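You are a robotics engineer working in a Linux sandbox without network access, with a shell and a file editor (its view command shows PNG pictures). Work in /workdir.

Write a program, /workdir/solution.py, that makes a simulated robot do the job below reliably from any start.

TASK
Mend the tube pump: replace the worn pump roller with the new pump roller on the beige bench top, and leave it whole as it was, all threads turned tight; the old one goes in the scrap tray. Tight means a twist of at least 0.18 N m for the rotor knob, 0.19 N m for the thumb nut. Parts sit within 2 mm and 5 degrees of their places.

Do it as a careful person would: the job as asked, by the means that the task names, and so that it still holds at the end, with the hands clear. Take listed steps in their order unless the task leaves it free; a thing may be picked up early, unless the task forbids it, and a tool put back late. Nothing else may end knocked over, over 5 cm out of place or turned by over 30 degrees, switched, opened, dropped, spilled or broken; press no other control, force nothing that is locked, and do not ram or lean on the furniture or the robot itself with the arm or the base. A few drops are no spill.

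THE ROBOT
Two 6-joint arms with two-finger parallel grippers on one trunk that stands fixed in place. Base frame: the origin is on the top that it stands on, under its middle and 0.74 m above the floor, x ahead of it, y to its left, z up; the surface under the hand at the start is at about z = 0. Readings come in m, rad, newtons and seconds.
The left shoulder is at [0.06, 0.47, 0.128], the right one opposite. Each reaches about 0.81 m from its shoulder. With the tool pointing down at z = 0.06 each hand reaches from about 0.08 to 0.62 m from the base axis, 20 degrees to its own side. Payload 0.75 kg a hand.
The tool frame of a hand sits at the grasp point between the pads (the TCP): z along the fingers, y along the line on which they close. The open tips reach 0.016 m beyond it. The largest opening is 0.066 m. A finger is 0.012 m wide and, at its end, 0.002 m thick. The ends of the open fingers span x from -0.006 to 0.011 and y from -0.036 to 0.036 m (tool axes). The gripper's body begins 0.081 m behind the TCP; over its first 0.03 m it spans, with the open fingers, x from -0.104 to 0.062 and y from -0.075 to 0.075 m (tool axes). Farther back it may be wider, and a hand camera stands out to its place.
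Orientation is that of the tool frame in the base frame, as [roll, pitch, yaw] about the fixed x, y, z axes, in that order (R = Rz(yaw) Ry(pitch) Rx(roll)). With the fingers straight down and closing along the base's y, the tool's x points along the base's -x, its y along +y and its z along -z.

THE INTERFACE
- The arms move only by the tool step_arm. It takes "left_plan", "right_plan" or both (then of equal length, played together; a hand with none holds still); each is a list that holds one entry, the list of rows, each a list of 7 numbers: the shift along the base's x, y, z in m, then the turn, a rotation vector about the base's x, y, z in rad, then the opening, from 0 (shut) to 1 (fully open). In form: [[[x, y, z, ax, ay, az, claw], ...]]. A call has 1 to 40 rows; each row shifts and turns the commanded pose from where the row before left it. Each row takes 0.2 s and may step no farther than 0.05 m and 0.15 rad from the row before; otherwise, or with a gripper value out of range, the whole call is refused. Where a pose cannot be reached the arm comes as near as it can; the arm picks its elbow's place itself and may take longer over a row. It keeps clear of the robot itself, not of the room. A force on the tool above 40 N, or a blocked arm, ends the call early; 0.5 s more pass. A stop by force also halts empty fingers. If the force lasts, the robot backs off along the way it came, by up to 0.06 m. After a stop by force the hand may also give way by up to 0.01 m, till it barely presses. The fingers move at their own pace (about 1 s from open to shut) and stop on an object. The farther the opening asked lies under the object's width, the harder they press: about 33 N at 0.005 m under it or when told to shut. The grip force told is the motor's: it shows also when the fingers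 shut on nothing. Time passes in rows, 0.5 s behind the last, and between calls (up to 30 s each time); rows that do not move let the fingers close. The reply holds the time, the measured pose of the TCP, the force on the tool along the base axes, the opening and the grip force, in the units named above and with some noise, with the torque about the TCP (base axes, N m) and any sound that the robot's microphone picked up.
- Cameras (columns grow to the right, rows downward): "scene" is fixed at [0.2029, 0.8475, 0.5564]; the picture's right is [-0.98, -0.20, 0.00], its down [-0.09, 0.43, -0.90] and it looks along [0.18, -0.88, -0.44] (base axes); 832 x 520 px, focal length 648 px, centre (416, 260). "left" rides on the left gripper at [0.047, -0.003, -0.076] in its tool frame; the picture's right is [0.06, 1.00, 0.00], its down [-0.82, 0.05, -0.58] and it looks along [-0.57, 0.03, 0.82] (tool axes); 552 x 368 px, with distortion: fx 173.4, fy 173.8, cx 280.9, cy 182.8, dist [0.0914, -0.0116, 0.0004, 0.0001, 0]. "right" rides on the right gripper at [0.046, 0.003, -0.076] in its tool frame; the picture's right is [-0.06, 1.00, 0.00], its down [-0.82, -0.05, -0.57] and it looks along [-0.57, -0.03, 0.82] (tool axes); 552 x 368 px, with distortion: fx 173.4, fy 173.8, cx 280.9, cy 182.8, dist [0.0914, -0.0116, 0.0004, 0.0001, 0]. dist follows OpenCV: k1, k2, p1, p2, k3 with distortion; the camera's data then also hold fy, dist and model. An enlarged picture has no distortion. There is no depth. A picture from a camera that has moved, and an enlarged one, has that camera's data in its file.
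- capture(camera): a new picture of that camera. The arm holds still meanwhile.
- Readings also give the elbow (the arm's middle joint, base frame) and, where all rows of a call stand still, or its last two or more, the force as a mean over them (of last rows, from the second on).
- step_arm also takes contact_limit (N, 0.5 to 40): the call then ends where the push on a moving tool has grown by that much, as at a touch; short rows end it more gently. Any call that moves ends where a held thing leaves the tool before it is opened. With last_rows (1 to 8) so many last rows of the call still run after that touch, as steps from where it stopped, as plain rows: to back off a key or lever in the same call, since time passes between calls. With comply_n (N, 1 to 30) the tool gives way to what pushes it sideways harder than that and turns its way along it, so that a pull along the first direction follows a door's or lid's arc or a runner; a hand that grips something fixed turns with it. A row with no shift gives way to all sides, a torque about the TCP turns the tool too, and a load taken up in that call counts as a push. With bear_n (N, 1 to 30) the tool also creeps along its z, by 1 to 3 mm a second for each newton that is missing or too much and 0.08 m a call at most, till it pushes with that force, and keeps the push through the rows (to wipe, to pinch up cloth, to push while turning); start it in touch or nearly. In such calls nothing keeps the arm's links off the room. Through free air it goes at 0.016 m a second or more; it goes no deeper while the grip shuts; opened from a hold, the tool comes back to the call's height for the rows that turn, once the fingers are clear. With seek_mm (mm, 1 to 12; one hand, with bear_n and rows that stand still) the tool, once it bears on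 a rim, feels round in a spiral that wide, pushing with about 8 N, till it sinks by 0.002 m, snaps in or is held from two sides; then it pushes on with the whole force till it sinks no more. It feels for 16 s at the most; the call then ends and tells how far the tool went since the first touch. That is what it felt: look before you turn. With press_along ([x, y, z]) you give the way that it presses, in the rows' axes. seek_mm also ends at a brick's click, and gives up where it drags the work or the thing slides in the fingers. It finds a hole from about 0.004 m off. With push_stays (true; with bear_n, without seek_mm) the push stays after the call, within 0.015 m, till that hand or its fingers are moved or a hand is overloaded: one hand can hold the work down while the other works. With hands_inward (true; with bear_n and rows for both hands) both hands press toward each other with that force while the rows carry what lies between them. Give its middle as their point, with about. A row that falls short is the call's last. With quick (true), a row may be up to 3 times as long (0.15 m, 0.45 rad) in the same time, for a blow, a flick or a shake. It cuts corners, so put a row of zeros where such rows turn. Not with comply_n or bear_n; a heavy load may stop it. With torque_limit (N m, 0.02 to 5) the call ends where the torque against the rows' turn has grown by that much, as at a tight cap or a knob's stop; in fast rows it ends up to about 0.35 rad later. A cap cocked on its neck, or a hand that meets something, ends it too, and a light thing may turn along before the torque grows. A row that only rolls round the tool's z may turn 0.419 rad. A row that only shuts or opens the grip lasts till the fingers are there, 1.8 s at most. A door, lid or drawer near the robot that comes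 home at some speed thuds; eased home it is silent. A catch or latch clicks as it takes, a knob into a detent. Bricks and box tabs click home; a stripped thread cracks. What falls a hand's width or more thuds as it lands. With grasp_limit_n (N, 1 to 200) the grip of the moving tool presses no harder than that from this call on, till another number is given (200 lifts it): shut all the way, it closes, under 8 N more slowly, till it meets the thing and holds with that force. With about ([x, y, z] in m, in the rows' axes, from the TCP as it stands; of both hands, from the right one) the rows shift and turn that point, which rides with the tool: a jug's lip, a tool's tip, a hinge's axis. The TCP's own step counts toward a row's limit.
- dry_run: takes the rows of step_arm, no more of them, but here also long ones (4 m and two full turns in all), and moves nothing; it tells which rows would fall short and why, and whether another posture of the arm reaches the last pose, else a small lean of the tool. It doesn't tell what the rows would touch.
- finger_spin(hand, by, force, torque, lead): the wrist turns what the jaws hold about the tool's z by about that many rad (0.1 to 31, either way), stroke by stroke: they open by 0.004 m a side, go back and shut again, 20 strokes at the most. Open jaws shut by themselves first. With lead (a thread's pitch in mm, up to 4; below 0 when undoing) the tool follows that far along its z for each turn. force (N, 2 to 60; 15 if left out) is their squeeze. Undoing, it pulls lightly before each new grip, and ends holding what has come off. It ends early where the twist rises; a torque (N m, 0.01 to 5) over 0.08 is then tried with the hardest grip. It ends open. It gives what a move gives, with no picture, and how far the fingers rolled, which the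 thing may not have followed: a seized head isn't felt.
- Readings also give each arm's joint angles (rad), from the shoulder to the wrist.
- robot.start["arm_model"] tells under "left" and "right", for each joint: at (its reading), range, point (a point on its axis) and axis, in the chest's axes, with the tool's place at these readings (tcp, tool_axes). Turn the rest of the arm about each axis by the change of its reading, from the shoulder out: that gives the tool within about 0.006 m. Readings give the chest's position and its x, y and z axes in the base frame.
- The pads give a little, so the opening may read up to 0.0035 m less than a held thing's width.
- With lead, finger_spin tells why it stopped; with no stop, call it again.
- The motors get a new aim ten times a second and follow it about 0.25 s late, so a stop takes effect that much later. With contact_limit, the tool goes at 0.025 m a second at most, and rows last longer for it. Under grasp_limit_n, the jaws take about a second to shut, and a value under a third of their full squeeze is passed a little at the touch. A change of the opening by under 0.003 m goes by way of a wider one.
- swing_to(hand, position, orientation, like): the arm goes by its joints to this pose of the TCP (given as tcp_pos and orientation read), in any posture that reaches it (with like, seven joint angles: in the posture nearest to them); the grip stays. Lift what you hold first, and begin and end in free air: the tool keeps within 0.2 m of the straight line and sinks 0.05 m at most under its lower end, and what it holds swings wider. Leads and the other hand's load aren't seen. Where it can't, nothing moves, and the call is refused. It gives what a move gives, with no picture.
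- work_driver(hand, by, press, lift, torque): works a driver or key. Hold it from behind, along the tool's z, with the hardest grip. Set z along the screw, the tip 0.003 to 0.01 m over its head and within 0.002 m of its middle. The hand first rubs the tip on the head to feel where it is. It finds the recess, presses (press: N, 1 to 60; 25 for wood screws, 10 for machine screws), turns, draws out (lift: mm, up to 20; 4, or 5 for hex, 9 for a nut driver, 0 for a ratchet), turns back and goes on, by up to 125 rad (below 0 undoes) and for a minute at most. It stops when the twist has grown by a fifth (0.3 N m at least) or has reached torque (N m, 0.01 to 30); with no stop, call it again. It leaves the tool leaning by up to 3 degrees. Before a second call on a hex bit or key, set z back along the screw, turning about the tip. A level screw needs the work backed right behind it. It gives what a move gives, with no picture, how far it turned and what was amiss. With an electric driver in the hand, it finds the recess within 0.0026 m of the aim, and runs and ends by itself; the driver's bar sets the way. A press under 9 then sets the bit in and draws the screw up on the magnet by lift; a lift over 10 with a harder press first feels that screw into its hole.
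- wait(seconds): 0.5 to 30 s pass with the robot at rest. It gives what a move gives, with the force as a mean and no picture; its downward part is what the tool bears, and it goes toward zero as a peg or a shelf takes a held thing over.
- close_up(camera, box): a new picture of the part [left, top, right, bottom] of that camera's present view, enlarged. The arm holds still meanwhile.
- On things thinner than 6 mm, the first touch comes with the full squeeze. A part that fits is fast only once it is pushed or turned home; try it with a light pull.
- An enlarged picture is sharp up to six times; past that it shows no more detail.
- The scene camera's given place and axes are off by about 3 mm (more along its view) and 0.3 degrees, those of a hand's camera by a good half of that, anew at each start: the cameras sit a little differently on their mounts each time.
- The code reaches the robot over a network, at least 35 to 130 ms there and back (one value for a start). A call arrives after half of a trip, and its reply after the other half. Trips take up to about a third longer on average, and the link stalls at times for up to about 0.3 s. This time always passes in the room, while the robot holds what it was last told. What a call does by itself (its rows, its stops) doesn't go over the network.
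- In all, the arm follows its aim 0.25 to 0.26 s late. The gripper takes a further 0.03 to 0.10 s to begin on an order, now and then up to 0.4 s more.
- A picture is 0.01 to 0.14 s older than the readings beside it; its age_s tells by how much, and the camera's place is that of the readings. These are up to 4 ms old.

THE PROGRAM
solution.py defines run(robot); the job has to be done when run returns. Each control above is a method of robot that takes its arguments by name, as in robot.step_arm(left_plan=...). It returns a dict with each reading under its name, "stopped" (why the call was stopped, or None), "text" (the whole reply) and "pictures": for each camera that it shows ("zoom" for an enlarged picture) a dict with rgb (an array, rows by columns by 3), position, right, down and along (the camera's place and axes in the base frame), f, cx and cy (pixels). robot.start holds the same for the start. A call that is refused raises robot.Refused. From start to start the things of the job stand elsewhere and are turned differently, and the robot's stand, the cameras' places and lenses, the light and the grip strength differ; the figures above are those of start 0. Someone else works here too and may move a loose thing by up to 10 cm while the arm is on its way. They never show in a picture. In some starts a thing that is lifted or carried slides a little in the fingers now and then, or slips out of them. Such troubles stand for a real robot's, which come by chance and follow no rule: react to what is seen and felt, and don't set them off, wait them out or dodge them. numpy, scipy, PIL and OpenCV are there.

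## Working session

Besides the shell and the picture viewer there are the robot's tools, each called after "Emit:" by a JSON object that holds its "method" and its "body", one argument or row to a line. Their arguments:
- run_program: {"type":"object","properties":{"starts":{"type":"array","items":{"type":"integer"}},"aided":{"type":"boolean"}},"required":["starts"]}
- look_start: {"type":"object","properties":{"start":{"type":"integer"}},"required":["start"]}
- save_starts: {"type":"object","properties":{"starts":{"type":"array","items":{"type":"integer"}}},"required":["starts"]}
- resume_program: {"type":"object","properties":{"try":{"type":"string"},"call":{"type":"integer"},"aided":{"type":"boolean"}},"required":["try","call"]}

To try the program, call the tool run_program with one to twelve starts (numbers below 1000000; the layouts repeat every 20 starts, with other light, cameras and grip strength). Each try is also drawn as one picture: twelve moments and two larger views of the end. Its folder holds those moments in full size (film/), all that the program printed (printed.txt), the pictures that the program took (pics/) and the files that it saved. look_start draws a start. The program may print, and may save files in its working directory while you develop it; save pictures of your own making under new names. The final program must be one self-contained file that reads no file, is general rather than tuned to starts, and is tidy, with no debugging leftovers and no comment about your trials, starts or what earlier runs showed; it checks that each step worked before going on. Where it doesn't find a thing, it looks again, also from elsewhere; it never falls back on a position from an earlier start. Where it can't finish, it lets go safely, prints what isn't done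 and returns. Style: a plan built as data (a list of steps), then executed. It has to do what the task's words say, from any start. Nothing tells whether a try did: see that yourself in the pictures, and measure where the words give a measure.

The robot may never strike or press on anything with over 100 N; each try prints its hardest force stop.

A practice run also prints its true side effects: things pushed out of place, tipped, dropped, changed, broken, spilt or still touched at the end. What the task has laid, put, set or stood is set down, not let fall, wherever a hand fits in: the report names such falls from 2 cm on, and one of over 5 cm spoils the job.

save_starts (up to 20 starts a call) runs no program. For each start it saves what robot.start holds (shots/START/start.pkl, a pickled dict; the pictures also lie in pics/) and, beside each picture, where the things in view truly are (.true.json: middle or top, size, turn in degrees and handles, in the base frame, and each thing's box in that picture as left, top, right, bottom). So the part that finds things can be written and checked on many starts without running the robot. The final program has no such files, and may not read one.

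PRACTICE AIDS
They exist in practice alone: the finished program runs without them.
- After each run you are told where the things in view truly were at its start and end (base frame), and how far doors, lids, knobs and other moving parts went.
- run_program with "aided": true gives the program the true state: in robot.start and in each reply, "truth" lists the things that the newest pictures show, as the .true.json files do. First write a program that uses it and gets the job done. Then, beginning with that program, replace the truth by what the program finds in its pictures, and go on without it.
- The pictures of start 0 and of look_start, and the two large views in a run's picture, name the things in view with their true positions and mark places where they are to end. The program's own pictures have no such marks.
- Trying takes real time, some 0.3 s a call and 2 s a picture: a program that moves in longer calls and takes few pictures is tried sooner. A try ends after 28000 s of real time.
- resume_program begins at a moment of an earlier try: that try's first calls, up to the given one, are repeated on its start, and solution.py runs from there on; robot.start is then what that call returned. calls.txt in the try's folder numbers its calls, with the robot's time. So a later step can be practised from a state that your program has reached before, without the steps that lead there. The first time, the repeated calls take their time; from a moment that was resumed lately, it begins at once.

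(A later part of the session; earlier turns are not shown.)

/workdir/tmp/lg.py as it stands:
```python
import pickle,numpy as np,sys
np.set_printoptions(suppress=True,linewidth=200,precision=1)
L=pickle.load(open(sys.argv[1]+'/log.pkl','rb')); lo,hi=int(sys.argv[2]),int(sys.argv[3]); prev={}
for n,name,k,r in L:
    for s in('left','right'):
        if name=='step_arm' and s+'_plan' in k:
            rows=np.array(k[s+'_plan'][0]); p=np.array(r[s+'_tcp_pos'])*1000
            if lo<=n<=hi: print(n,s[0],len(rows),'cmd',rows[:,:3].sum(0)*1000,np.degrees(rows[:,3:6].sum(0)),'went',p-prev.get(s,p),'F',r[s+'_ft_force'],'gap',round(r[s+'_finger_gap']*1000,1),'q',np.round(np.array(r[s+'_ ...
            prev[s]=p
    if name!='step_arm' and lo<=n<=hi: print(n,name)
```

Emit:
{"method": "run_program", "body": {
  "starts": [0,2,5,6,11,18],
  "aided": true
}}

```text
start 0: the program ran to its end; ended at 329 s after 209 calls; force stops 0; side effects: none; picture: runs/023_start0/film.png
truly, at the start (base frame, m): pump roller middle [0.416, -0.091, 0.011], turned 25.0 degrees; pump roller middle [0.329, 0.034, 0.087], turned -90.0 degrees; pump roller middle [0.329, 0.066, 0.087], turned -90.0 degrees; rotor disc middle [0.32, 0.05, 0.105], turned -90.0 degrees; pump guard middle [0.32, 0.05, 0.124], turned -90.0 degrees; rotor knob middle [0.32, 0.05, 0.122], turned -90.0 degrees; thumb nut middle [0.32, 0.1, 0.134], turned -90.0 degrees; thumb nut middle [0.32, 0.0, 0.134], turned -90.0 degrees; worn pump roller middle [0.302, 0.05, 0.087], turned -90.0 degrees; pump scrap top [0.279, -0.145, 0.004], turned -84.0 degrees; pump drive middle [0.32, 0.05, 0.06], turned -90.0 degrees; scrap tray middle [0.279, -0.145, 0.014], turned -84.0 degrees; leaflet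 middle [0.529, 0.193, 0.133], turned -99.0 degrees; pinion middle [0.28, -0.41, 0.011], turned -88.0 degrees
truly, at the end (base frame, m): pump roller middle [0.163, -0.062, 0.011], turned 55.0 degrees; pump roller middle [0.329, 0.066, 0.087], turned -90.0 degrees; rotor disc middle [0.32, 0.05, 0.105], turned -90.0 degrees; pump guard middle [0.32, 0.05, 0.124], turned -90.0 degrees; rotor knob middle [0.32, 0.05, 0.122], turned -90.0 degrees; thumb nut middle [0.142, 0.029, 0.022], turned -1.0 degrees; thumb nut middle [0.32, 0.0, 0.134], turned -90.0 degrees; worn pump roller middle [0.302, 0.05, 0.087], turned -90.0 degrees; pump scrap top [0.279, -0.145, 0.004], turned -84.0 degrees; pinion middle [0.28, -0.41, 0.011], turned -88.0 degrees; scrap tray middle [0.279, -0.145, 0.014], turned -84.0 degrees; clamp finger middle [0.4, -0.45, 0.018], turned -96.0 degrees; pump drive middle [0.32, 0.05, 0.06], turned -90.0 degrees
new roller bench 0.1; left nut lost 0.0; calls | 209 | t | 329

start 2: the program ran to its end; ended at 360 s after 223 calls; force stops 0; side effects: none; picture: runs/023_start2/film.png
truly, at the start (base frame, m): pump roller middle [0.235, 0.22, 0.011], turned 25.0 degrees; pump roller middle [0.279, -0.016, 0.087], turned -90.0 degrees; rotor disc middle [0.27, 0.0, 0.105], turned -90.0 degrees; pump guard middle [0.27, 0.0, 0.124], turned -90.0 degrees; rotor knob middle [0.27, 0.0, 0.122], turned -90.0 degrees; thumb nut middle [0.27, 0.05, 0.134], turned -90.0 degrees; thumb nut middle [0.27, -0.05, 0.134], turned -90.0 degrees; worn pump roller middle [0.251, 0.0, 0.087], turned -90.0 degrees; pump scrap top [0.383, -0.194, 0.004], turned -59.0 degrees; pump drive middle [0.27, 0.0, 0.06], turned -90.0 degrees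; leaflet middle [0.492, 0.118, 0.133], turned -86.0 degrees; scrap tray middle [0.383, -0.194, 0.014], turned -59.0 degrees
truly, at the end (base frame, m): pump roller middle [0.156, -0.049, 0.011], turned -98.0 degrees; pump roller middle [0.282, -0.013, 0.087], turned -87.0 degrees; rotor disc middle [0.272, 0.003, 0.105], turned -87.0 degrees; pump guard middle [0.272, 0.003, 0.124], turned -87.0 degrees; rotor knob middle [0.272, 0.003, 0.122], turned -87.0 degrees; thumb nut middle [0.217, 0.179, 0.011], turned 162.0 degrees; thumb nut middle [0.274, -0.047, 0.134], turned -87.0 degrees; worn pump roller middle [0.254, 0.002, 0.087], turned -87.0 degrees; pump scrap top [0.383, -0.194, 0.004], turned -59.0 degrees; pinion middle [0.23, -0.46, 0.011], turned -88.0 degrees; clamp finger middle [0.35, -0.5, 0.018], turned -96.0 degrees; scrap tray middle [0.383, -0.194, 0.014], turned -59.0 degrees
new roller bench 0.0; left nut bench 78.8; stood True bench 78.8; calls | 223 | t | 360

start 5: the program ran to its end; ended at 74 s after 45 calls; force stops 1, the hardest at 49 N; side effects: pump nut is still touched; picture: runs/023_start5/film.png
truly, at the start (base frame, m): pump roller middle [0.285, 0.039, 0.011], turned 176.0 degrees; pump roller middle [0.209, 0.097, 0.087], turned -135.0 degrees; rotor disc middle [0.191, 0.092, 0.105], turned -135.0 degrees; pump guard middle [0.191, 0.092, 0.124], turned -135.0 degrees; rotor knob middle [0.191, 0.092, 0.122], turned -135.0 degrees; thumb nut middle [0.226, 0.127, 0.134], turned -135.0 degrees; thumb nut middle [0.156, 0.057, 0.134], turned -135.0 degrees; worn pump roller middle [0.178, 0.105, 0.087], turned -135.0 degrees; pump scrap top [0.026, -0.132, 0.004], turned -143.0 degrees;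 leaflet middle [0.43, -0.011, 0.133], turned -133.0 degrees; pump drive middle [0.191, 0.092, 0.06], turned -135.0 degrees; scrap tray middle [0.026, -0.132, 0.014], turned -143.0 degrees; leaflet middle [0.577, -0.294, 0.133], turned 45.0 degrees
truly, at the end (base frame, m): pump roller middle [0.285, 0.039, 0.011], turned 176.0 degrees; pump roller middle [0.209, 0.097, 0.087], turned -135.0 degrees; rotor disc middle [0.191, 0.092, 0.105], turned -135.0 degrees; pump guard middle [0.191, 0.092, 0.124], turned -135.0 degrees; rotor knob middle [0.191, 0.092, 0.122], turned -135.0 degrees; thumb nut middle [0.226, 0.127, 0.134], turned -131.0 degrees; thumb nut middle [0.156, 0.057, 0.134], turned -135.0 degrees; worn pump roller middle [0.178, 0.105, 0.087], turned -135.0 degrees; pump scrap top [0.026, -0.132, 0.004], turned -143.0 degrees; pump drive middle [0.191, 0.092, 0.06], turned -135.0 degrees; leaflet middle [0.43, -0.011, 0.133], turned -133.0 degrees; scrap tray middle [0.026, -0.132, 0.014], turned -143.0 degrees
turn, pace), **options)
           ~~~~~~~~~^^^^^^^^^^^^^^^^^^^^^^^^^^^^^^^^^^^^^^^^^
  File "solution.py", line 469, in play
    raise Trouble(f"the {self.side} arm stopped: {reply['stopped']}")
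<run_path>.Trouble: the right arm stopped: stopped in row 2 (right hand): the force on the tool passed its limit at 49 N (the readings are from after the stop); the commanded pose is now the measured one

calls | 45 | t | 74

start 6: the program ran to its end; ended at 435 s after 272 calls; force stops 0; side effects: none; picture: runs/023_start6/film.png
truly, at the start (base frame, m): pump roller middle [0.336, 0.129, 0.011], turned -48.0 degrees; pump roller middle [0.379, -0.016, 0.087], turned -90.0 degrees; pump roller middle [0.379, 0.016, 0.087], turned -90.0 degrees; rotor disc middle [0.37, 0.0, 0.105], turned -90.0 degrees; pump guard middle [0.37, 0.0, 0.124], turned -90.0 degrees; rotor knob middle [0.37, 0.0, 0.122], turned -90.0 degrees; thumb nut middle [0.37, 0.05, 0.134], turned -90.0 degrees; thumb nut middle [0.37, -0.05, 0.134], turned -90.0 degrees; worn pump roller middle [0.351, 0.0, 0.087], turned -90.0 degrees; pump scrap top [0.328, -0.194, 0.004], turned -95.0 degrees; pump drive middle [0.37, 0.0, 0.06], turned -90.0 degrees; scrap tray middle [0.328, -0.194, 0.014], turned -95.0 degrees; leaflet middle [0.6, 0.02, 0.133], turned -85.0 degrees
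truly, at the end (base frame, m): pump roller middle [0.184, -0.012, 0.009], turned -85.0 degrees; pump roller middle [0.378, 0.018, 0.087], turned -88.0 degrees; rotor disc middle [0.369, 0.002, 0.105], turned -88.0 degrees; pump guard middle [0.369, 0.002, 0.124], turned -88.0 degrees; rotor knob middle [0.369, 0.002, 0.122], turned -88.0 degrees; thumb nut middle [0.312, 0.183, 0.022], turned 153.0 degrees; thumb nut middle [0.371, -0.048, 0.134], turned -88.0 degrees; worn pump roller middle [0.351, 0.001, 0.087], turned -88.0 degrees; pump scrap top [0.328, -0.194, 0.004], turned -95.0 degrees; pinion middle [0.33, -0.46, 0.011], turned -88.0 degrees; scrap tray middle [0.328, -0.194, 0.014], turned -95.0 degrees; clamp finger middle [0.45, -0.5, 0.018], turned -96.0 degrees
new roller bench 90.0; stood False bench 90.1; left nut bench 78.8; stood True bench 0.5; calls | 272 | t | 435 | Trouble: the new roller is not between the fingers

start 11: the program ran to its end; ended at 329 s after 210 calls; force stops 0; side effects: none; picture: runs/023_start11/film.png
truly, at the start (base frame, m): pump roller middle [0.286, 0.18, 0.011], turned -93.0 degrees; rotor disc middle [0.27, 0.05, 0.105], turned -90.0 degrees; pump guard middle [0.27, 0.05, 0.124], turned -90.0 degrees; rotor knob middle [0.27, 0.05, 0.122], turned -90.0 degrees; thumb nut middle [0.27, 0.1, 0.134], turned -90.0 degrees; thumb nut middle [0.27, 0.0, 0.134], turned -90.0 degrees; worn pump roller middle [0.252, 0.05, 0.087], turned -90.0 degrees; pump scrap top [0.251, -0.214, 0.004], turned -117.0 degrees; leaflet middle [0.49, 0.164, 0.133], turned -90.0 degrees; pump drive middle [0.27, 0.05, 0.06], turned -90.0 degrees; scrap tray middle [0.251, -0.214, 0.014], turned -117.0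 degrees; pinion middle [0.23, -0.41, 0.011], turned -88.0 degrees
truly, at the end (base frame, m): pump roller middle [0.233, 0.19, 0.011], turned -81.0 degrees; pump roller middle [0.279, 0.034, 0.087], turned -90.0 degrees; pump roller middle [0.279, 0.066, 0.087], turned -90.0 degrees; rotor disc middle [0.27, 0.05, 0.105], turned -90.0 degrees; pump guard middle [0.27, 0.05, 0.124], turned -90.0 degrees; rotor knob middle [0.27, 0.05, 0.122], turned -90.0 degrees; thumb nut middle [0.32, 0.241, 0.022], turned -88.0 degrees; thumb nut middle [0.27, 0.0, 0.134], turned -90.0 degrees; worn pump roller middle [0.252, 0.05, 0.087], turned -90.0 degrees; pump scrap top [0.251, -0.214, 0.004], turned -117.0 degrees; leaflet middle [0.49, 0.164, 0.133], turned -90.0 degrees; pump drive middle [0.27, 0.05, 0.06], turned -90.0 degrees; pinion middle [0.23, -0.41, 0.011], turned -88.0 degrees; scrap tray middle [0.251, -0.214, 0.014], turned -117.0 degrees; clamp finger middle [0.35, -0.45, 0.018], turned -96.0 degrees
new roller bench 0.0; left nut bench 78.7; stood True bench 0.3; calls | 210 | t | 329

start 18: the program ran to its end; ended at 342 s after 209 calls; force stops 0; side effects: none; picture: runs/023_start18/film.png
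truly, at the start (base frame, m): pump roller middle [0.272, 0.177, 0.011], turned 57.0 degrees; pump roller middle [0.379, 0.034, 0.087], turned -90.0 degrees; rotor disc middle [0.37, 0.05, 0.105], turned -90.0 degrees; pump guard middle [0.37, 0.05, 0.124], turned -90.0 degrees; rotor knob middle [0.37, 0.05, 0.122], turned -90.0 degrees; thumb nut middle [0.37, 0.1, 0.134], turned -90.0 degrees; thumb nut middle [0.37, 0.0, 0.134], turned -90.0 degrees; worn pump roller middle [0.352, 0.05, 0.087], turned -90.0 degrees; pump scrap top [0.404, -0.157, 0.004], turned -109.0 degrees; pump drive middle [0.37, 0.05, 0.06], turned -90.0 degrees; scrap tray middle [0.404, -0.157, 0.014], turned -109.0 degrees; leaflet middle [0.586, 0.063, 0.133], turned -93.0 degrees
truly, at the end (base frame, m): pump roller middle [0.261, 0.033, 0.011], turned 27.0 degrees; pump roller middle [0.379, 0.034, 0.087], turned -90.0 degrees; rotor disc middle [0.37, 0.05, 0.105], turned -90.0 degrees; pump guard middle [0.37, 0.05, 0.124], turned -90.0 degrees; rotor knob middle [0.37, 0.05, 0.122], turned -90.0 degrees; thumb nut middle [0.239, 0.151, 0.022], turned -166.0 degrees; thumb nut middle [0.37, 0.0, 0.134], turned -90.0 degrees; worn pump roller middle [0.352, 0.05, 0.087], turned -90.0 degrees; pump scrap top [0.404, -0.157, 0.004], turned -109.0 degrees; pinion middle [0.33, -0.41, 0.011], turned -88.0 degrees; clamp finger middle [0.45, -0.45, 0.018], turned -96.0 degrees; scrap tray middle [0.404, -0.157, 0.014], turned -109.0 degrees
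new roller bench 0.0; left nut bench 78.8; stood True bench 0.1; calls | 208 | t | 342
```

```bash
cd /workdir; cat runs/023_start5/trace.txt | cut -c1-220; python3 tmp/lg.py runs/023_start5 30 45 | cut -c1-260
```

```text
===== look_round
      v0 calibrate_mount 0.94/90 moved [1.8, -1.9, -2.1] [0.0, -0.0, -0.0]
      v5 calibrate_mount 0.95/91 moved [-0.3, -0.4, -0.5] [-0.0, -0.0, 0.0]
      v14 fit_resting 1.00/39 moved [1.7, -0.0, -0.1] [-0.0, 0.0, 0.0]
[33-34 t56] sight(left new roller) True F[-1.0, 2.0, -2.0] gap 66.0
[31-34 t56] find(new roller) 
[0-34 t56] look_round() 
STATE look_round_ call 34
[34-34 t56] best_grip(new roller) 5.3124 right [-1.5, 2.6, 27.0] tilt [0.0, 0.0] yaw -60.0
      v15 fit_resting 1.00/67 moved [1.6, -0.0, 0.1] [0.0, -0.0, -0.0]
[37-38 t67] sight(right new roller) True F[-3.0, -4.0, -1.0] gap 38.1
      v16 fit_resting 1.00/97 moved [-0.3, 0.2, 0.7] [-0.0, -0.1, 0.0]
[39-40 t69] sight(right new roller) True F[0.0, -0.0, 1.0] gap 38.1
   ! 45 stopped in row 2 (right hand): the force on the tool passed its limit at 49 N (the readings are from after the stop); the commanded pose is now the measured one stopped in row 2 (right hand): the force on the too
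[34-45 t74] pick(new roller) RAISED Trouble the right arm stopped: stopped in row 2 (right hand): the force on the tool passed its limit at 49 N (the readings are from after the stop); the commanded pose is now the measu
Traceback (most recent call last):
  File "solution.py", line 1568, in dev_run
    try: body(robot)
         ~~~~^^^^^^^
  File "solution.py", line 1610, in body
    drop(robot,job,name); part=job.parts[name]
    ~~~~^^^^^^^^^^^^^^^^
  File "solution.py", line 1596, in drop
    part=job.parts[name]; arm=job.pick(part)
                              ~~~~~~~~^^^^^^
  File "solution.py", line 1549, in g
    out=f(self,*a,**k); return out
  File "solution.py", line 1229, in pick
    arm.settle(tool, part.kind.pad, slack_z=0.0022, slack_yaw=0.02)
    ~~~~~~~~~~^^^^^^^^^^^^^^^^^^^^^^^^^^^^^^^^^^^^^^^^^^^^^^^^^^^^^
  File "solution.py", line 555, in settle
    self.nudge(shift, turn)
    ~~~~~~~~~~^^^^^^^^^^^^^
  File "solution.py", line 492, in nudge
    return self.play(self.rows(shift, turn, pace), **options)
           ~~~~~~~~~^^^^^^^^^^^^^^^^^^^^^^^^^^^^^^^^^^^^^^^^^
  File "solution.py", line 469, in play
    raise Trouble(f"the {self.side} arm stopped: {reply['stopped']}")
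<run_path>.Trouble: the right arm stopped: stopped in row 2 (right hand): the force on the tool passed its limit at 49 N (the readings are from after the stop); the commanded pose is now the measured one
30 r 6 cmd [ 12.    3.8 -16.9] [ -1.1   3.8 -22.4] went [  8.5   4.1 -16.1] F [0.8, 0.1, 1.1] gap 65.7 q [1.42, 0.75, 0.51, -0.0, 1.79, 2.56] 
31 close_up
32 r 19 cmd [   6.5 -425.9  118.7] [-10.1 -11.7  63. ] went [  11.8 -425.8  122.6] F [1.2, 0.8, 1.2] gap 65.7 q [0.88, -0.61, 1.78, 0.02, 1.97, 0.89] 
33 l 9 cmd [  82.2 -200.2    0.2] [  2.7  -1.3 -60.5] went [  79.7 -194.1   -3.3] F [-0.9, 2.1, -1.8] gap 66.0 q [1.11, 0.07, 1.19, -0.04, 1.9, 0.05] 
34 close_up
35 l 9 cmd [-72.6 202.4   4.7] [-2.  -2.5 61.8] went [-70.7 197.3   9. ] F [0.6, -1.4, 1.0] gap 66.0 q [0.98, -0.6, 1.78, -0.06, 1.96, 0.97] 
36 r 21 cmd [ 128.8  391.7 -132.7] [ -5.6 -25.5 117.1] went [ 125.9  388.  -133.3] F [0.4, 1.0, 1.0] gap 38.1 q [1.16, 0.75, 0.55, 0.01, 1.76, -0.94] 
37 swing_to
38 close_up
39 r 5 cmd [   4.     2.8 -130.6] [-4.   1.2  0.2] went [   3.3    1.4 -124.4] F [0.5, -0.3, 0.9] gap 38.1 q [1.16, 0.8, 0.86, 0.0, 1.47, -0.94] 
40 close_up
41 r 1 cmd [ -0.2   1.3 -24.7] [-0.6  0.2  0.4] went [ 3.1  4.6 -8.6] F [-0.9, -5.6, 13.9] gap 38.1 q [1.15, 0.81, 0.87, 0.01, 1.43, -0.99] 
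42 r 1 cmd [ -2.9  -3.3 -11.4] [-1.   0.8 -1.9] went [-1.1  1.1 -1.9] F [0.7, -5.0, 22.2] gap 38.1 q [1.15, 0.81, 0.89, 0.02, 1.41, -0.99] 
43 r 1 cmd [1.8 4.4 9.5] [0. 0. 0.] went [-1.1 -1.1  1.4] F [-4.4, -12.3, 15.5] gap 38.1 q [1.15, 0.83, 0.85, 0.02, 1.46, -0.99] 
44 r 3 cmd [ -1.3  -3.2 -27.6] [-1.3 -1.  -1.7] went [ 4.   6.3 -2. ] F [-1.4, -12.9, 36.8] gap 38.1 q [1.15, 0.82, 0.86, 0.02, 1.4, -0.99] 
45 r 2 cmd [ -4.7  -9.4 -20.3] [-3.5  0.3 -1.8] went [-0.9 -0.2  0.6] F [-1.2, 0.1, 3.4] gap 38.1 q [1.15, 0.82, 0.87, 0.02, 1.4, -1.0] ['stopped in row 2 (right hand): the force on the tool passed its limit at 49 N (the reading']
```

View /workdir/runs/023_start5/film.png

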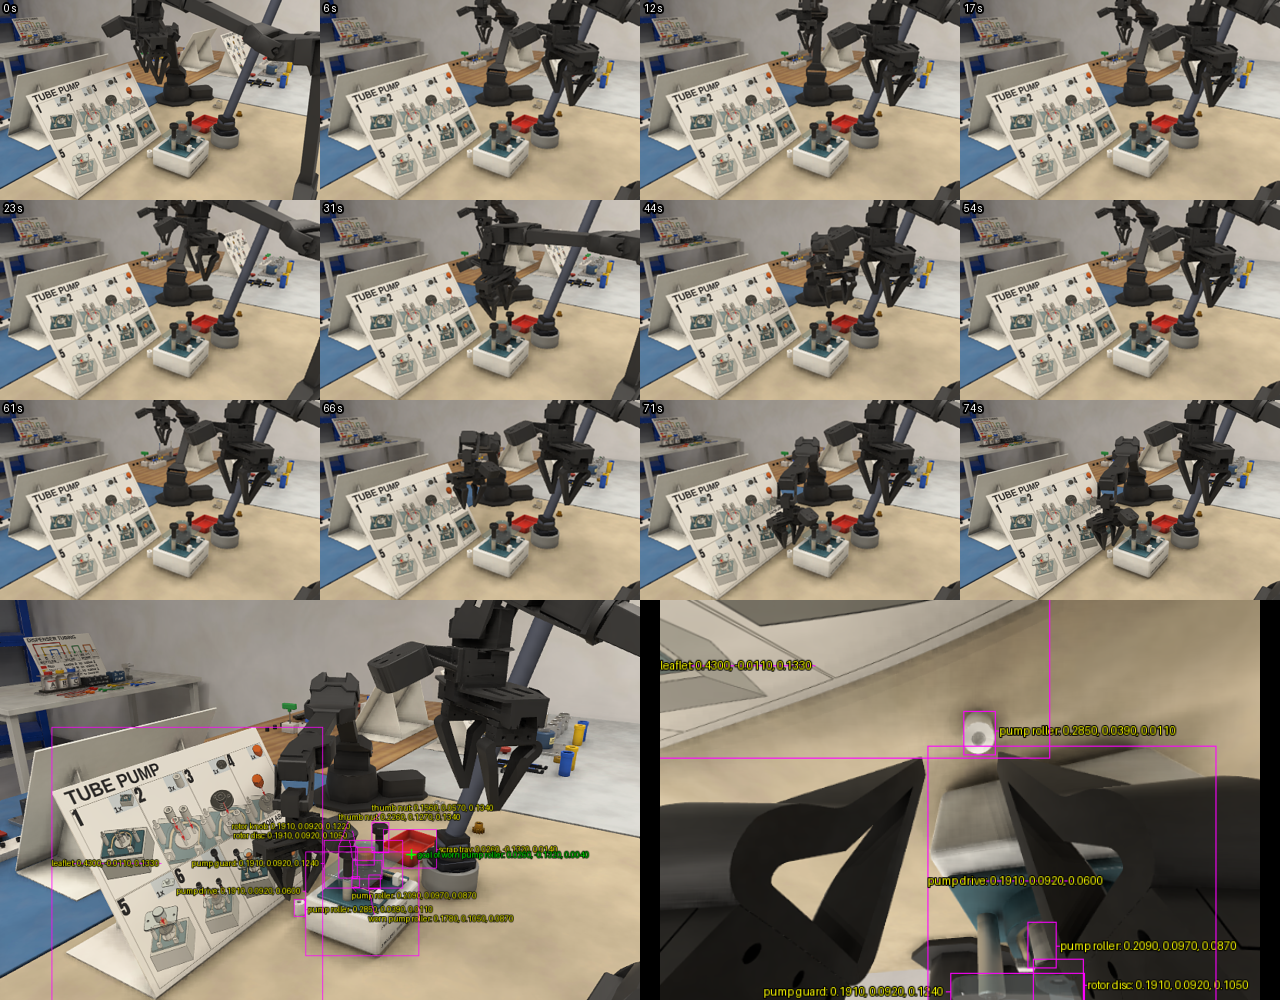

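```bash
cd /workdir; for s in 0 2 6; do echo "#### $s"; grep -v "turn \|fit_pump" runs/023_start$s/trace.txt | cut -c1-190 | sed -n '8,200p' | grep -v "^      v.*fit_resting"; done
```

```text
#### 0
[32-33 t52] sight(right new roller) True F[3.0, 3.0, 2.0] gap 66.0
[31-33 t52] find(new roller) 
[0-33 t52] look_round() 
STATE look_round_ call 33
[33-33 t52] best_grip(new roller) 0.1091 right [2.6, 1.5, 27.0] tilt [0.0, 0.0] yaw -150.0
[35-36 t57] sight(right new roller) True F[-3.0, -4.0, -2.0] gap 37.9
[37-38 t59] sight(right new roller) True F[0.0, 0.0, 0.0] gap 37.9
      v17 refit_held 0.88/70 moved [-1.3, -0.8, 0.6] [-0.2, -0.2, 0.0]
[33-46 t67] pick(new roller) right
[46-46 t67] parking_spot(right new roller) [192.0, 40.0, 0.0] tilt [0.0, 0.0] yaw 105.0 F[1.0, 0.0, -1.0] gap 16.7
   ! 48 None right hand out of reach, approached as far as the arm can: row 2 (row 2: the arm is stretched; short by 0.005 m and 0.0 rad)
   ! 52 None right hand out of reach, approached as far as the arm can: row 1 (row 1: the arm is stretched; short by 0.003 m and 0.0 rad)
[49-53 t77] comes_up(right) True F[0.0, -0.0, 0.0] gap 16.6
[53-53 t77] parking_spot(right new roller) [168.0, -64.0, 0.0] tilt [0.0, 0.0] yaw 45.0 F[0.0, -0.0, 0.0] gap 16.6
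      clutter 0
      v19 refit_held 0.69/56 moved [0.0, 0.1, 0.1] [0.4, 0.6, -0.0]
      v19 refit_held 0.68/55 moved [0.0, 0.1, 0.1] [0.3, 0.6, 0.0]
      v19 refit_held 0.68/55 moved [-1.4, -0.6, 2.9] [-0.5, 2.6, -0.0]
      v19 refit_held 0.65/53 moved [1.8, 1.0, -2.3] [1.1, -1.1, -0.0]
      v19 refit_held 0.60/48 moved [-2.4, -1.1, 6.0] [-1.7, 4.6, 0.0]
      v19 refit_held 0.66/53 moved [3.9, 2.1, -4.5] [1.3, -1.6, 0.0]
[59-63 t88] lower(right new roller) 0.0007 F[-0.0, -1.0, 9.0] gap 16.6
[66-67 t92] sight(right new roller) True F[-0.0, -0.0, -1.0] gap 37.7
[56-67 t92] set_down(right new roller)  F[-0.0, -0.0, -1.0] gap 37.7
[49-69 t97] free_hands() 
===== look_round
      v21 calibrate_mount 0.97/93 moved [0.1, -0.0, -0.2] [0.0, -0.0, -0.0]
      v26 calibrate_mount 0.96/92 moved [0.0, -0.0, 0.0] [0.0, -0.0, -0.0]
[100-101 t148] sight(right new roller) True F[1.0, 3.0, 1.0] gap 65.6
[99-101 t148] find(new roller) 
[69-101 t148] look_round() 
STATE look_round_ call 101
DROPPED new roller bench [170.5, -60.9, -0.2] tilt [0.0, -0.0] yaw 44.9 0.1
STATE dropped_new_roller call 101
[101-101 t148] best_grip(left nut) 0.1239 left [0.0, 0.0, 40.0] tilt [0.0, 0.0] yaw -120.0
[142-145 t222] comes_up(left) False F[1.0, 1.0, -2.0] gap 23.5
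[150-153 t234] comes_up(left) True F[-1.0, 1.0, -2.0] gap 24.2
[108-153 t234] unscrew(left left nut) [0.8, -0.4, 38.6] tilt [-0.5, 0.7] yaw 21.4 F[-1.0, 1.0, -2.0] gap 24.2
      v43 refit_held 0.88/81 moved [-1.5, -0.8, -0.2] [0.1, -0.7, 0.0]
[101-156 t237] pick(left nut) left
[156-156 t237] parking_spot(left left nut) [184.0, 40.0, 0.0] tilt [0.0, 0.0] yaw 90.0 F[-1.0, 2.0, -2.0] gap 23.4
[159-162 t252] free_hands() 
===== look_round
      v44 calibrate_mount 0.98/94 moved [0.0, 0.0, -0.0] [-0.0, -0.0, -0.0]
      v49 calibrate_mount 0.96/92 moved [0.1, -0.0, -0.1] [0.0, -0.0, -0.0]
[195-196 t305] sight(left left nut) False F[0.0, 2.0, -2.0] gap 65.9
[197-198 t307] sight(left left nut) False F[-0.0, 2.0, -2.0] gap 65.9
[200-201 t313] sight(right left nut) False F[-1.0, 0.0, -2.0] gap 65.6
[203-204 t318] sight(left left nut) False F[-1.0, 2.0, -2.0] gap 65.9
[193-204 t318] find(left nut) 
[206-207 t325] sight(right new roller) True F[-1.0, -1.0, -2.0] gap 65.6
[204-207 t325] find(new roller) 
[162-207 t325] look_round() 
STATE look_round_ call 207
DROPPED left nut lost [182.0, 98.2, 0.0] tilt [0.0, 0.0] yaw 90.4 0.0
STATE dropped_left_nut call 207
#### 2
STATE look_round_ call 34
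[34-34 t54] best_grip(new roller) 0.0653 left [1.5, -2.6, 27.0] tilt [0.0, 0.0] yaw 120.0
[36-37 t58] sight(left new roller) True F[-1.0, 1.0, 0.0] gap 37.9
[38-39 t60] sight(left new roller) True F[-0.0, -1.0, 2.0] gap 37.9
      v17 refit_held 0.98/83 moved [-0.2, 0.5, -0.2] [0.1, 0.5, 0.0]
[34-46 t67] pick(new roller) left
[46-46 t67] parking_spot(left new roller) [152.0, -40.0, 0.0] tilt [0.0, 0.0] yaw -120.0 F[0.0, -0.0, -2.0] gap 17.2
   ! 48 None left hand out of reach, approached as far as the arm can: row 3 (row 3: the arm is stretched; short by 0.018 m and 0.0 rad) | heard: thud
[49-52 t82] free_hands() 
===== look_round
      v18 calibrate_mount 0.96/92 moved [0.0, 0.0, -0.0] [0.0, -0.0, -0.0]
      v23 calibrate_mount 0.86/83 moved [0.0, 0.0, 0.0] [-0.0, -0.0, 0.0]
[84-85 t135] sight(right new roller) True F[1.0, 3.0, 1.0] gap 66.0
[83-85 t135] find(new roller) 
[52-85 t135] look_round() 
STATE look_round_ call 85
DROPPED new roller bench [158.1, -44.5, -0.0] tilt [0.0, -0.0] yaw -120.7 0.0
STATE dropped_new_roller call 85
[85-85 t135] best_grip(left nut) 0.1284 left [0.0, 0.0, 40.0] tilt [0.0, 0.0] yaw -120.0
[123-125 t206] comes_up(left) False F[1.0, -1.0, -4.0] gap 23.8
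[131-134 t219] comes_up(left) True F[-1.0, 1.0, -1.0] gap 24.5
[91-134 t219] unscrew(left left nut) [1.8, 1.5, 38.8] tilt [-1.0, 0.3] yaw 7.2 F[-1.0, 1.0, -1.0] gap 24.5
      v40 refit_held 0.85/73 moved [-0.2, 0.1, -0.6] [0.5, 1.2, 0.0]
[85-137 t222] pick(left nut) left
[137-137 t222] parking_spot(left left nut) [152.0, 24.0, 0.0] tilt [0.0, 0.0] yaw -165.0 F[0.0, 2.0, -2.0] gap 23.9
   ! 139 None heard: thud
[140-143 t233] free_hands() 
===== look_round
      v41 calibrate_mount 0.97/93 moved [0.0, 0.0, -0.0] [0.0, -0.0, -0.0]
      v46 calibrate_mount 0.86/83 moved [-0.1, 0.0, 0.1] [-0.0, -0.0, 0.0]
[176-177 t285] sight(left left nut) True F[-0.0, 1.0, -1.0] gap 66.2
[174-177 t285] find(left nut) 
[179-180 t292] sight(right new roller) True F[-1.0, -3.0, -2.0] gap 66.0
[177-180 t292] find(new roller) 
[143-180 t292] look_round() 
STATE look_round_ call 180
DROPPED left nut bench [141.0, 51.3, 6.5] tilt [27.3, -49.1] yaw -60.9 78.8
STATE dropped_left_nut call 180
[180-180 t292] best_grip(left nut) 5.1089 left [-7.9, -4.6, 46.3] tilt [43.6, 25.2] yaw -150.0
[182-183 t304] sight(left left nut) True F[-1.0, 0.0, 1.0] gap 45.7
[184-185 t306] sight(left left nut) True F[-0.0, -0.0, -1.0] gap 45.7
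      v59 refit_held 0.87/125 moved [-0.3, 0.5, -0.4] [2.3, -2.4, -0.0]
[180-198 t318] pick(left nut) left
[198-198 t318] parking_spot(left left nut) [208.0, 184.0, 0.0] tilt [0.0, 0.0] yaw -105.0 F[-0.0, -0.0, -2.0] gap 24.0
      clutter 0
      v61 refit_held 0.81/110 moved [-0.7, -0.4, 0.6] [-0.3, 0.5, -0.0]
   ! 203 None left hand out of reach, approached as far as the arm can: row 14 (row 14: joint 4 at its end (1 is at the shoulder); short by 0.003 m and 0.087 rad)
   ! 204 None left hand out of reach, approached as far as the arm can: row 1 (row 1: joint 4 at its end (1 is at the shoulder); short by 0.004 m and 0.122 rad)
   ! 205 None left hand out of reach, approached as far as the arm can: row 1 (row 1: joint 4 at its end (1 is at the shoulder); short by 0.004 m and 0.105 rad)
   ! 206 None left hand out of reach, approached as far as the arm can: row 1 (row 1: joint 4 at its end (1 is at the shoulder); short by 0.003 m and 0.105 rad)
   ! 207 None left hand out of reach, approached as far as the arm can: row 1 (row 1: joint 4 at its end (1 is at the shoulder); short by 0.004 m and 0.105 rad)
   ! 208 None left hand out of reach, approached as far as the arm can: row 1 (row 1: joint 4 at its end (1 is at the shoulder); short by 0.004 m and 0.105 rad)
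   ! 209 None left hand out of reach, approached as far as the arm can: row 1 (row 1: joint 4 at its end (1 is at the shoulder); short by 0.004 m and 0.105 rad)
   ! 210 None left hand out of reach, approached as far as the arm can: row 1 (row 1: joint 4 at its end (1 is at the shoulder); short by 0.004 m and 0.105 rad)
[210-217 t345] lower(left left nut) 0.0022 F[-0.0, 1.0, 8.0] gap 24.0
   ! 220 None left hand out of reach, approached as far as the arm can: row 17 (row 17: joint 6 at its end (1 is at the shoulder); short by 0.003 m and 0.087 rad)
[220-221 t351] sight(left left nut) True F[1.0, -1.0, -0.0] gap 46.3
[200-221 t351] set_down(left left nut)  F[1.0, -1.0, -0.0] gap 46.3
[180-221 t351] stand_up(left nut) 
#### 6
STATE look_round_ call 34
[34-34 t55] best_grip(new roller) 0.2947 left [0.0, 0.1, 27.4] tilt [-7.1, -12.3] yaw 60.0
[36-37 t61] sight(left new roller) True F[-1.0, 3.0, -1.0] gap 37.9
[38-39 t63] sight(left new roller) True F[-1.0, -1.0, -0.0] gap 37.9
      v17 refit_held 0.99/81 moved [-0.5, -1.0, 0.4] [-0.1, -0.1, -0.0]
[34-51 t74] pick(new roller) left
[51-51 t74] parking_spot(left new roller) [232.0, 0.0, 0.0] tilt [0.0, 0.0] yaw 45.0 F[-0.0, 0.0, -2.0] gap 16.9
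   ! 53 None heard: thud
[54-57 t87] free_hands() 
===== look_round
      v18 calibrate_mount 0.97/93 moved [-0.0, 0.0, 0.0] [0.0, -0.0, -0.0]
      v23 calibrate_mount 0.93/89 moved [-0.0, -0.0, 0.0] [-0.0, -0.0, 0.0]
[89-90 t140] sight(right new roller) True F[0.0, 3.0, 2.0] gap 66.2
[88-90 t140] find(new roller) 
[57-90 t140] look_round() 
STATE look_round_ call 90
DROPPED new roller bench [195.5, -8.7, 9.0] tilt [-57.2, -3.0] yaw -21.8 90.0
STATE dropped_new_roller call 90
[90-90 t140] best_grip(new roller) 10.0528 right [-8.2, 0.0, 24.2] tilt [47.3, 0.0] yaw 180.0
[90-90 t140] best_grip(new roller) 21.8451 right [-9.5, 0.0, 22.9] tilt [51.6, 0.0] yaw 180.0
[90-90 t140] best_grip(new roller) 10.0528 right [-8.2, 0.0, 24.2] tilt [47.3, 0.0] yaw 180.0
[92-93 t152] sight(right new roller) True F[0.0, -3.0, -1.0] gap 38.1
   ! 94 None right hand out of reach, approached as far as the arm can: row 3 (row 3: the arm would meet the robot's body; short by 0.005 m and 0.0 rad)
[94-95 t153] sight(right new roller) True F[-0.0, 0.0, 1.0] gap 38.1
   ! 96 None right hand out of reach, approached as far as the arm can: row 1 (row 1: the arm would meet the robot's body; short by 0.028 m and 0.017 rad)
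   ! 97 None right hand out of reach, approached as far as the arm can: row 1 (row 1: the arm would meet the robot's body; short by 0.016 m and 0.0 rad)
   ! 98 None right hand out of reach, approached as far as the arm can: row 1 (row 1: the arm would meet the robot's body; short by 0.015 m and 0.0 rad)
   ! 99 None right hand out of reach, approached as far as the arm can: row 1 (row 1: the arm would meet the robot's body; short by 0.015 m and 0.0 rad)
   ! 100 None right hand out of reach, approached as far as the arm can: row 1 (row 1: the arm would meet the robot's body; short by 0.02 m and 0.0 rad)
   ! 101 None right hand out of reach, approached as far as the arm can: row 1 (row 1: the arm would meet the robot's body; short by 0.019 m and 0.0 rad)
   ! 102 None right hand out of reach, approached as far as the arm can: row 1 (row 1: the arm would meet the robot's body; short by 0.02 m and 0.0 rad)
   ! 103 None right hand out of reach, approached as far as the arm can: row 1 (row 1: the arm would meet the robot's body; short by 0.019 m and 0.0 rad)
   ! 104 None right hand out of reach, approached as far as the arm can: row 1 (row 1: the arm would meet the robot's body; short by 0.01 m and 0.0 rad)
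   ! 105 None right hand out of reach, approached as far as the arm can: row 1 (row 1: the arm would meet the robot's body; short by 0.018 m and 0.0 rad)
   ! 106 None right hand out of reach, approached as far as the arm can: row 1 (row 1: the arm would meet the robot's body; short by 0.018 m and 0.0 rad)
   ! 107 None right hand out of reach, approached as far as the arm can: row 1 (row 1: the arm would meet the robot's body; short by 0.018 m and 0.0 rad)
   ! 108 None right hand out of reach, approached as far as the arm can: row 1 (row 1: the arm would meet the robot's body; short by 0.018 m and 0.0 rad)
   ! 109 None right hand out of reach, approached as far as the arm can: row 1 (row 1: the arm would meet the robot's body; short by 0.017 m and 0.0 rad)
   ! 110 None right hand out of reach, approached as far as the arm can: row 1 (row 1: the arm would meet the robot's body; short by 0.016 m and 0.0 rad)
   ! 111 None right hand out of reach, approached as far as the arm can: row 1 (row 1: the arm would meet the robot's body; short by 0.017 m and 0.0 rad)
[90-112 t169] pick(new roller) RAISED Trouble the new roller is not between the fingers
[90-112 t169] stand_up(new roller) RAISED Trouble the new roller is not between the fingers
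Trouble: the new roller is not between the fingers
[112-115 t174] free_hands() 
===== look_round
      v35 calibrate_mount 0.96/92 moved [0.1, 0.0, -0.3] [0.0, -0.0, -0.0]
      v40 calibrate_mount 0.93/89 moved [-0.0, 0.0, 0.0] [-0.0, -0.0, 0.0]
[146-147 t227] sight(right new roller) True F[2.0, 3.0, 2.0] gap 66.0
[145-147 t227] find(new roller) 
[115-147 t227] look_round() 
STATE look_round_ call 147
[147-147 t227] best_grip(left nut) 0.2696 left [0.0, 0.0, 40.0] tilt [0.0, 0.0] yaw -120.0
[186-187 t299] comes_up(left) False F[1.0, -2.0, -4.0] gap 24.5
[194-196 t312] comes_up(left) True F[-1.0, 3.0, -1.0] gap 25.0
[152-196 t312] unscrew(left left nut) [-0.5, -1.3, 42.6] tilt [0.1, -0.0] yaw 15.9 F[-1.0, 3.0, -1.0] gap 25.0
      v57 refit_held 0.88/80 moved [1.7, 0.8, -1.1] [1.1, -1.6, -0.0]
[147-199 t315] pick(left nut) left
[199-199 t315] parking_spot(left left nut) [248.0, 16.0, 0.0] tilt [0.0, 0.0] yaw -165.0 F[-3.0, 4.0, -2.0] gap 24.3
   ! 201 None heard: thud
[202-205 t327] free_hands() 
===== look_round
      v58 calibrate_mount 0.96/92 moved [0.0, -0.0, 0.0] [0.0, -0.0, -0.0]
      v63 calibrate_mount 0.93/89 moved [-0.0, -0.0, -0.0] [-0.0, -0.0, 0.0]
[238-239 t380] sight(left left nut) True F[-1.0, 1.0, -1.0] gap 66.0
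[236-239 t380] find(left nut) 
[241-242 t387] sight(right new roller) True F[-0.0, -3.0, -2.0] gap 66.0
[239-242 t387] find(new roller) 
[205-242 t387] look_round() 
STATE look_round_ call 242
DROPPED left nut bench [200.2, 227.9, 6.4] tilt [1.8, -56.2] yaw -88.3 78.8
STATE dropped_left_nut call 242
[242-242 t387] best_grip(left nut) 2.9213 left [-6.2, 0.0, 48.7] tilt [40.1, 0.0] yaw 180.0
[244-245 t397] sight(left left nut) True F[-1.0, 0.0, 0.0] gap 45.9
[246-247 t399] sight(left left nut) True F[0.0, 0.0, 1.0] gap 45.9
      v76 refit_held 0.88/107 moved [-0.1, 0.8, 0.8] [1.1, 0.9, -0.0]
[242-256 t408] pick(left nut) left
[256-256 t408] parking_spot(left left nut) [312.0, 184.0, 0.0] tilt [0.0, 0.0] yaw -45.0 F[0.0, 1.0, -2.0] gap 24.1
      clutter 0
      v78 refit_held 0.80/98 moved [0.2, 0.1, -0.0] [0.1, 0.1, -0.0]
      v78 refit_held 0.79/97 moved [0.2, 0.1, -0.0] [0.1, 0.1, -0.0]
      v78 refit_held 0.78/96 moved [-4.4, 0.1, -0.3] [0.1, 5.7, -0.0]
      v78 refit_held 0.83/101 moved [4.7, 0.1, 0.7] [0.1, -5.5, 0.0]
      v78 refit_held 0.75/91 moved [-9.0, 0.1, -0.2] [0.0, 11.2, -0.0]
      v78 refit_held 0.86/105 moved [9.1, 0.1, 1.9] [0.1, -11.1, 0.0]
[261-266 t424] lower(left left nut) 0.0009 F[-1.0, 1.0, 7.0] gap 24.1
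   ! 269 None left hand out of reach, approached as far as the arm can: row 6 (row 6: the arm can't take that pose from this posture; short by 0.004 m and 0.017 rad)
[269-270 t428] sight(left left nut) True F[1.0, 1.0, -0.0] gap 45.3
[258-270 t428] set_down(left left nut)  F[1.0, 1.0, -0.0] gap 45.3
[242-270 t428] stand_up(left nut) 
```

```bash
cd /workdir; cat tmp/lg.py; python3 - <<'E'
import pickle,glob,numpy as np
for d in sorted(glob.glob('runs/0[12]*_start*')):
    try: L=pickle.load(open(d+'/log.pkl','rb'))
    except Exception as e: continue
    for i,e in enumerate(L):
        if len(e)==4 and e[3].get('stopped') and 'left the' in e[3]['stopped']:
            n,name,k,r=e; side='left' if 'left_plan' in k else 'right'
            p=L[i-1][3].get(side+'_tcp_pos'); rows=k[side+'_plan'][0]
            print(d,n,side,'from',np.round(p,3),'at',np.round(r[side+'_tcp_pos'],3),len(rows),r['stopped'][:70], 'thud' in r['text'])
E
```

```text
import pickle,numpy as np,sys
np.set_printoptions(suppress=True,linewidth=200,precision=1)
L=pickle.load(open(sys.argv[1]+'/log.pkl','rb')); lo,hi=int(sys.argv[2]),int(sys.argv[3]); prev={}
for n,name,k,r in L:
    for s in('left','right'):
        if name=='step_arm' and s+'_plan' in k:
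            rows=np.array(k[s+'_plan'][0]); p=np.array(r[s+'_tcp_pos'])*1000
            if lo<=n<=hi: print(n,s[0],len(rows),'cmd',rows[:,:3].sum(0)*1000,np.degrees(rows[:,3:6].sum(0)),'went',p-prev.get(s,p),'F',r[s+'_ft_force'],'gap',round(r[s+'_finger_gap']*1000,1),'q',np.round(np.array(r[s+'_joint angles'])[[0,1,3,4,5,6]],2).tolist(),[l[:90] for l in r['text'].split('\n') if 'reach' in l or 'stopped' in l or 'hear' in l or 'sound' in l] or '')
            prev[s]=p
    if name!='step_arm' and lo<=n<=hi: print(n,name)Traceback (most recent call last):
  File "<stdin>", line 9, in <module>
    return _wrapfunc(a, 'round', decimals=decimals, out=out)
    return _wrapit(obj, method, *args, **kwds)
    result = getattr(arr, method)(*args, **kwds)
TypeError: unsupported operand type(s) for *: 'NoneType' and 'float'
```

```bash
cd /workdir; python3 - <<'E'
import pickle,glob,numpy as np
for d in sorted(glob.glob('runs/0[12]*_start*')):
    try: L=pickle.load(open(d+'/log.pkl','rb'))
    except Exception as e: continue
    for i,e in enumerate(L):
        if len(e)==4 and e[3].get('stopped') and 'left the' in e[3]['stopped']:
            n,name,k,r=e; side='left' if 'left_plan' in k else 'right'
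            p=next(x[3][side+'_tcp_pos'] for x in L[i-1::-1] if side+'_tcp_pos' in x[3]); rows=k[side+'_plan'][0]
            print(d,n,side,'from',np.round(p,3),'at',np.round(r[side+'_tcp_pos'],3),len(rows),r['stopped'][:70], 'thud' in r['text'])
E
python3 - <<'E'
import pickle
L=pickle.load(open('/workdir/runs/023_start0/log.pkl','rb'))
for e in L[::-1]:
    t=[x for x in e[3].get('truth',[]) if x['name']=='thumb nut']
    if len(t)==2: print(e[0],t); break
E
```

```text
runs/021_start0 174 left from [0.166 0.23  0.07 ] at [0.166 0.231 0.067] 3 stopped in row 1 (left hand): the held thing left the tool; the comman False
runs/021_start0 479 left from [0.366 0.295 0.035] at [0.35  0.161 0.154] 14 stopped in row 11 (left hand): the held thing left the tool; the comma True
runs/021_start14 996 left from [0.334 0.2   0.043] at [0.335 0.199 0.046] 12 stopped in row 1 (left hand): the held thing left the tool; the comman False
runs/021_start4 312 right from [ 0.322 -0.001  0.166] at [ 0.312 -0.08   0.163] 14 stopped in row 6 (right hand): the held thing left the tool; the comma False
runs/021_start6 456 left from [0.384 0.237 0.046] at [ 0.373 -0.002  0.153] 13 stopped in row 13 (left hand): the held thing left the tool; the comma True
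runs/021_start6 566 right from [0.367 0.008 0.138] at [ 0.39  -0.004  0.143] 9 stopped in row 9 (right hand): the held thing left the tool; the comma False
runs/021_start9 131 right from [0.314 0.008 0.155] at [ 0.323 -0.001  0.157] 14 stopped in row 9 (right hand): the held thing left the tool; the comma False
209 [{'name': 'thumb nut', 'centre': [0.142, 0.029, 0.022], 'size': [0.026, 0.026, 0.044], 'yaw': -1.0, 'tilt': 180, 'foot_top_z': [0.0, 0.044]}, {'name': 'thumb nut', 'centre': [0.32, 0.0, 0.134], 'size': [0.026, 0.026, 0.044], 'yaw': -90.0, 'tilt': 0, 'foot_top_z': [0.112, 0.156]}]
```

```bash
cd /workdir; for p in "0 174" "0 479" "14 996" "4 312" "6 456" "9 131"; do set -- $p; echo "## start $1 call $2"; grep -n -B4 -A3 "! $2 " runs/021_start$1/trace.txt | grep -v "  v[0-9]" | cut -c1-170; done; python3 - <<'E'
import pickle,numpy as np
for s,n,name in ((0,479,None),(4,312,None),(6,456,None),(14,996,None)):
    L=pickle.load(open(f'/workdir/runs/021_start{s}/log.pkl','rb'))
    seen={}
    print('##',s,n)
    for e in L:
        if n-12<=e[0]<=n+45:
            for x in e[3].get('truth',[]):
                if x['name'] in('rotor disc','rotor knob','pump guard'):
                    key=(tuple(x['centre']),x['yaw'],x['tilt'])
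                    if seen.get(x['name'])!=key: print(e[0],x['name'],key); seen[x['name']]=key
E
```

```text
## start 0 call 174
73:   ! 174 stopped in row 1 (left hand): the held thing left the tool; the commanded pose is now the measured one stopped in row 1 (left hand): the held thing left the t
74-[171-174 t281] set_down(left guard) RAISED Trouble the left arm stopped: stopped in row 1 (left hand): the held thing left the tool; the commanded pose is now the meas
75-Trouble: the left arm stopped: stopped in row 1 (left hand): the held thing left the tool; the commanded pose is now the measured one
76-[174-177 t288] free_hands() 
## start 0 call 479
275-[463-478 t669] pick(knob) left
276:   ! 479 stopped in row 11 (left hand): the held thing left the tool; the commanded pose is now the measured one heard: thud | stopped in row 11 (left hand): the held
277-[478-479 t672] insert(left knob) RAISED Trouble the left arm stopped: stopped in row 11 (left hand): the held thing left the tool; the commanded pose is now the measu
278-Trouble: the left arm stopped: stopped in row 11 (left hand): the held thing left the tool; the commanded pose is now the measured one
279-[479-482 t677] free_hands() 
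## start 14 call 996
664-[985-995 t1295] pick(disc) left
665:   ! 996 stopped in row 1 (left hand): the held thing left the tool; the commanded pose is now the measured one stopped in row 1 (left hand): the held thing left the 
666-[995-996 t1297] insert(left disc) RAISED Trouble the left arm stopped: stopped in row 1 (left hand): the held thing left the tool; the commanded pose is now the measu
667-Trouble: the left arm stopped: stopped in row 1 (left hand): the held thing left the tool; the commanded pose is now the measured one
668-[996-999 t1304] free_hands() 
## start 4 call 312
157-[301-311 t514] pick(disc) right
158-[311-311 t514] parking_spot(right disc) [288.0, -344.0, 0.0] tilt [0.0, 0.0] yaw -60.0 F[-2.0, -5.0, -2.0] gap 21.6
159:   ! 312 stopped in row 6 (right hand): the held thing left the tool; the commanded pose is now the measured one stopped in row 6 (right hand): the held thing left th
160-Trouble: the right arm stopped: stopped in row 6 (right hand): the held thing left the tool; the commanded pose is now the measured one
161-[312-315 t521] free_hands() 
162-===== look_round
## start 6 call 456
240-[443-455 t678] pick(disc) left
241:   ! 456 stopped in row 13 (left hand): the held thing left the tool; the commanded pose is now the measured one heard: thud | stopped in row 13 (left hand): the held
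242-[455-456 t682] insert(left disc) RAISED Trouble the left arm stopped: stopped in row 13 (left hand): the held thing left the tool; the commanded pose is now the measu
243-Trouble: the left arm stopped: stopped in row 13 (left hand): the held thing left the tool; the commanded pose is now the measured one
244-[456-459 t688] free_hands() 
## start 9 call 131
35-    turn right -5.70 True turns 0.91 twist -0.02 at [0.6, -1.5, 1.3] F[-1.0, -2.0, -6.0] gap 22.8
36-    turn right -5.70 True turns 1.81 twist -0.05 at [-0.1, -1.1, 3.6] F[-1.0, -1.0, -8.0] gap 24.7
37-    turn right -5.69 True turns 2.71 twist -0.05 at [5.1, -3.4, 2.1] F[-1.0, -4.0, 3.0] gap 23.4
38:   ! 131 stopped in row 9 (right hand): the held thing left the tool; the commanded pose is now the measured one stopped in row 9 (right hand): the held thing left the
39-[101-131 t214] unscrew(right right nut) RAISED Trouble the right arm stopped: stopped in row 9 (right hand): the held thing left the tool; the commanded pose is now th
40-[94-131 t214] pick(right nut) RAISED Trouble the right arm stopped: stopped in row 9 (right hand): the held thing left the tool; the commanded pose is now the measured
41-Trouble: the right arm stopped: stopped in row 9 (right hand): the held thing left the tool; the commanded pose is now the measured one
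## 0 479
467 rotor disc ((0.32, 0.05, 0.105), -89.0, 0)
467 pump guard ((0.162, 0.233, 0.017), -139.0, 0)
467 rotor knob ((0.366, 0.294, 0.01), -139.0, 0)
477 rotor knob ((0.366, 0.294, 0.026), -139.0, 0)
479 rotor knob ((0.364, 0.275, 0.01), -120.0, 0)
## 4 312
300 rotor disc ((0.32, 0.0, 0.105), -90.0, 0)
300 pump guard ((0.4, -0.337, 0.017), -90.0, 0)
300 rotor knob ((0.101, -0.148, 0.01), -109.0, 0)
310 rotor disc ((0.32, 0.0, 0.142), -89.0, 1)
311 rotor disc ((0.32, 0.0, 0.143), -89.0, 1)
312 rotor disc ((0.38, -0.191, 0.008), 13.0, 2)
313 rotor disc ((0.38, -0.192, 0.007), 13.0, 0)
## 6 456
444 rotor disc ((0.389, 0.233, 0.007), -105.0, 0)
444 pump guard ((0.243, 0.247, 0.017), -105.0, 0)
444 rotor knob ((0.197, -0.179, 0.01), -134.0, 0)
453 rotor disc ((0.389, 0.235, 0.007), -107.0, 0)
454 rotor disc ((0.384, 0.239, 0.029), -108.0, 1)
456 rotor disc ((0.386, 0.1, 0.007), -115.0, 0)
## 14 996
984 rotor disc ((0.333, 0.198, 0.007), -121.0, 0)
984 pump guard ((0.288, 0.341, 0.017), -121.0, 0)
984 rotor knob ((0.132, 0.159, 0.01), -153.0, 0)
993 rotor disc ((0.334, 0.199, 0.007), -120.0, 0)
994 rotor disc ((0.331, 0.203, 0.013), -114.0, 10)
995 rotor disc ((0.33, 0.203, 0.008), -114.0, 2)
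996 rotor disc ((0.331, 0.203, 0.007), -114.0, 0)
```

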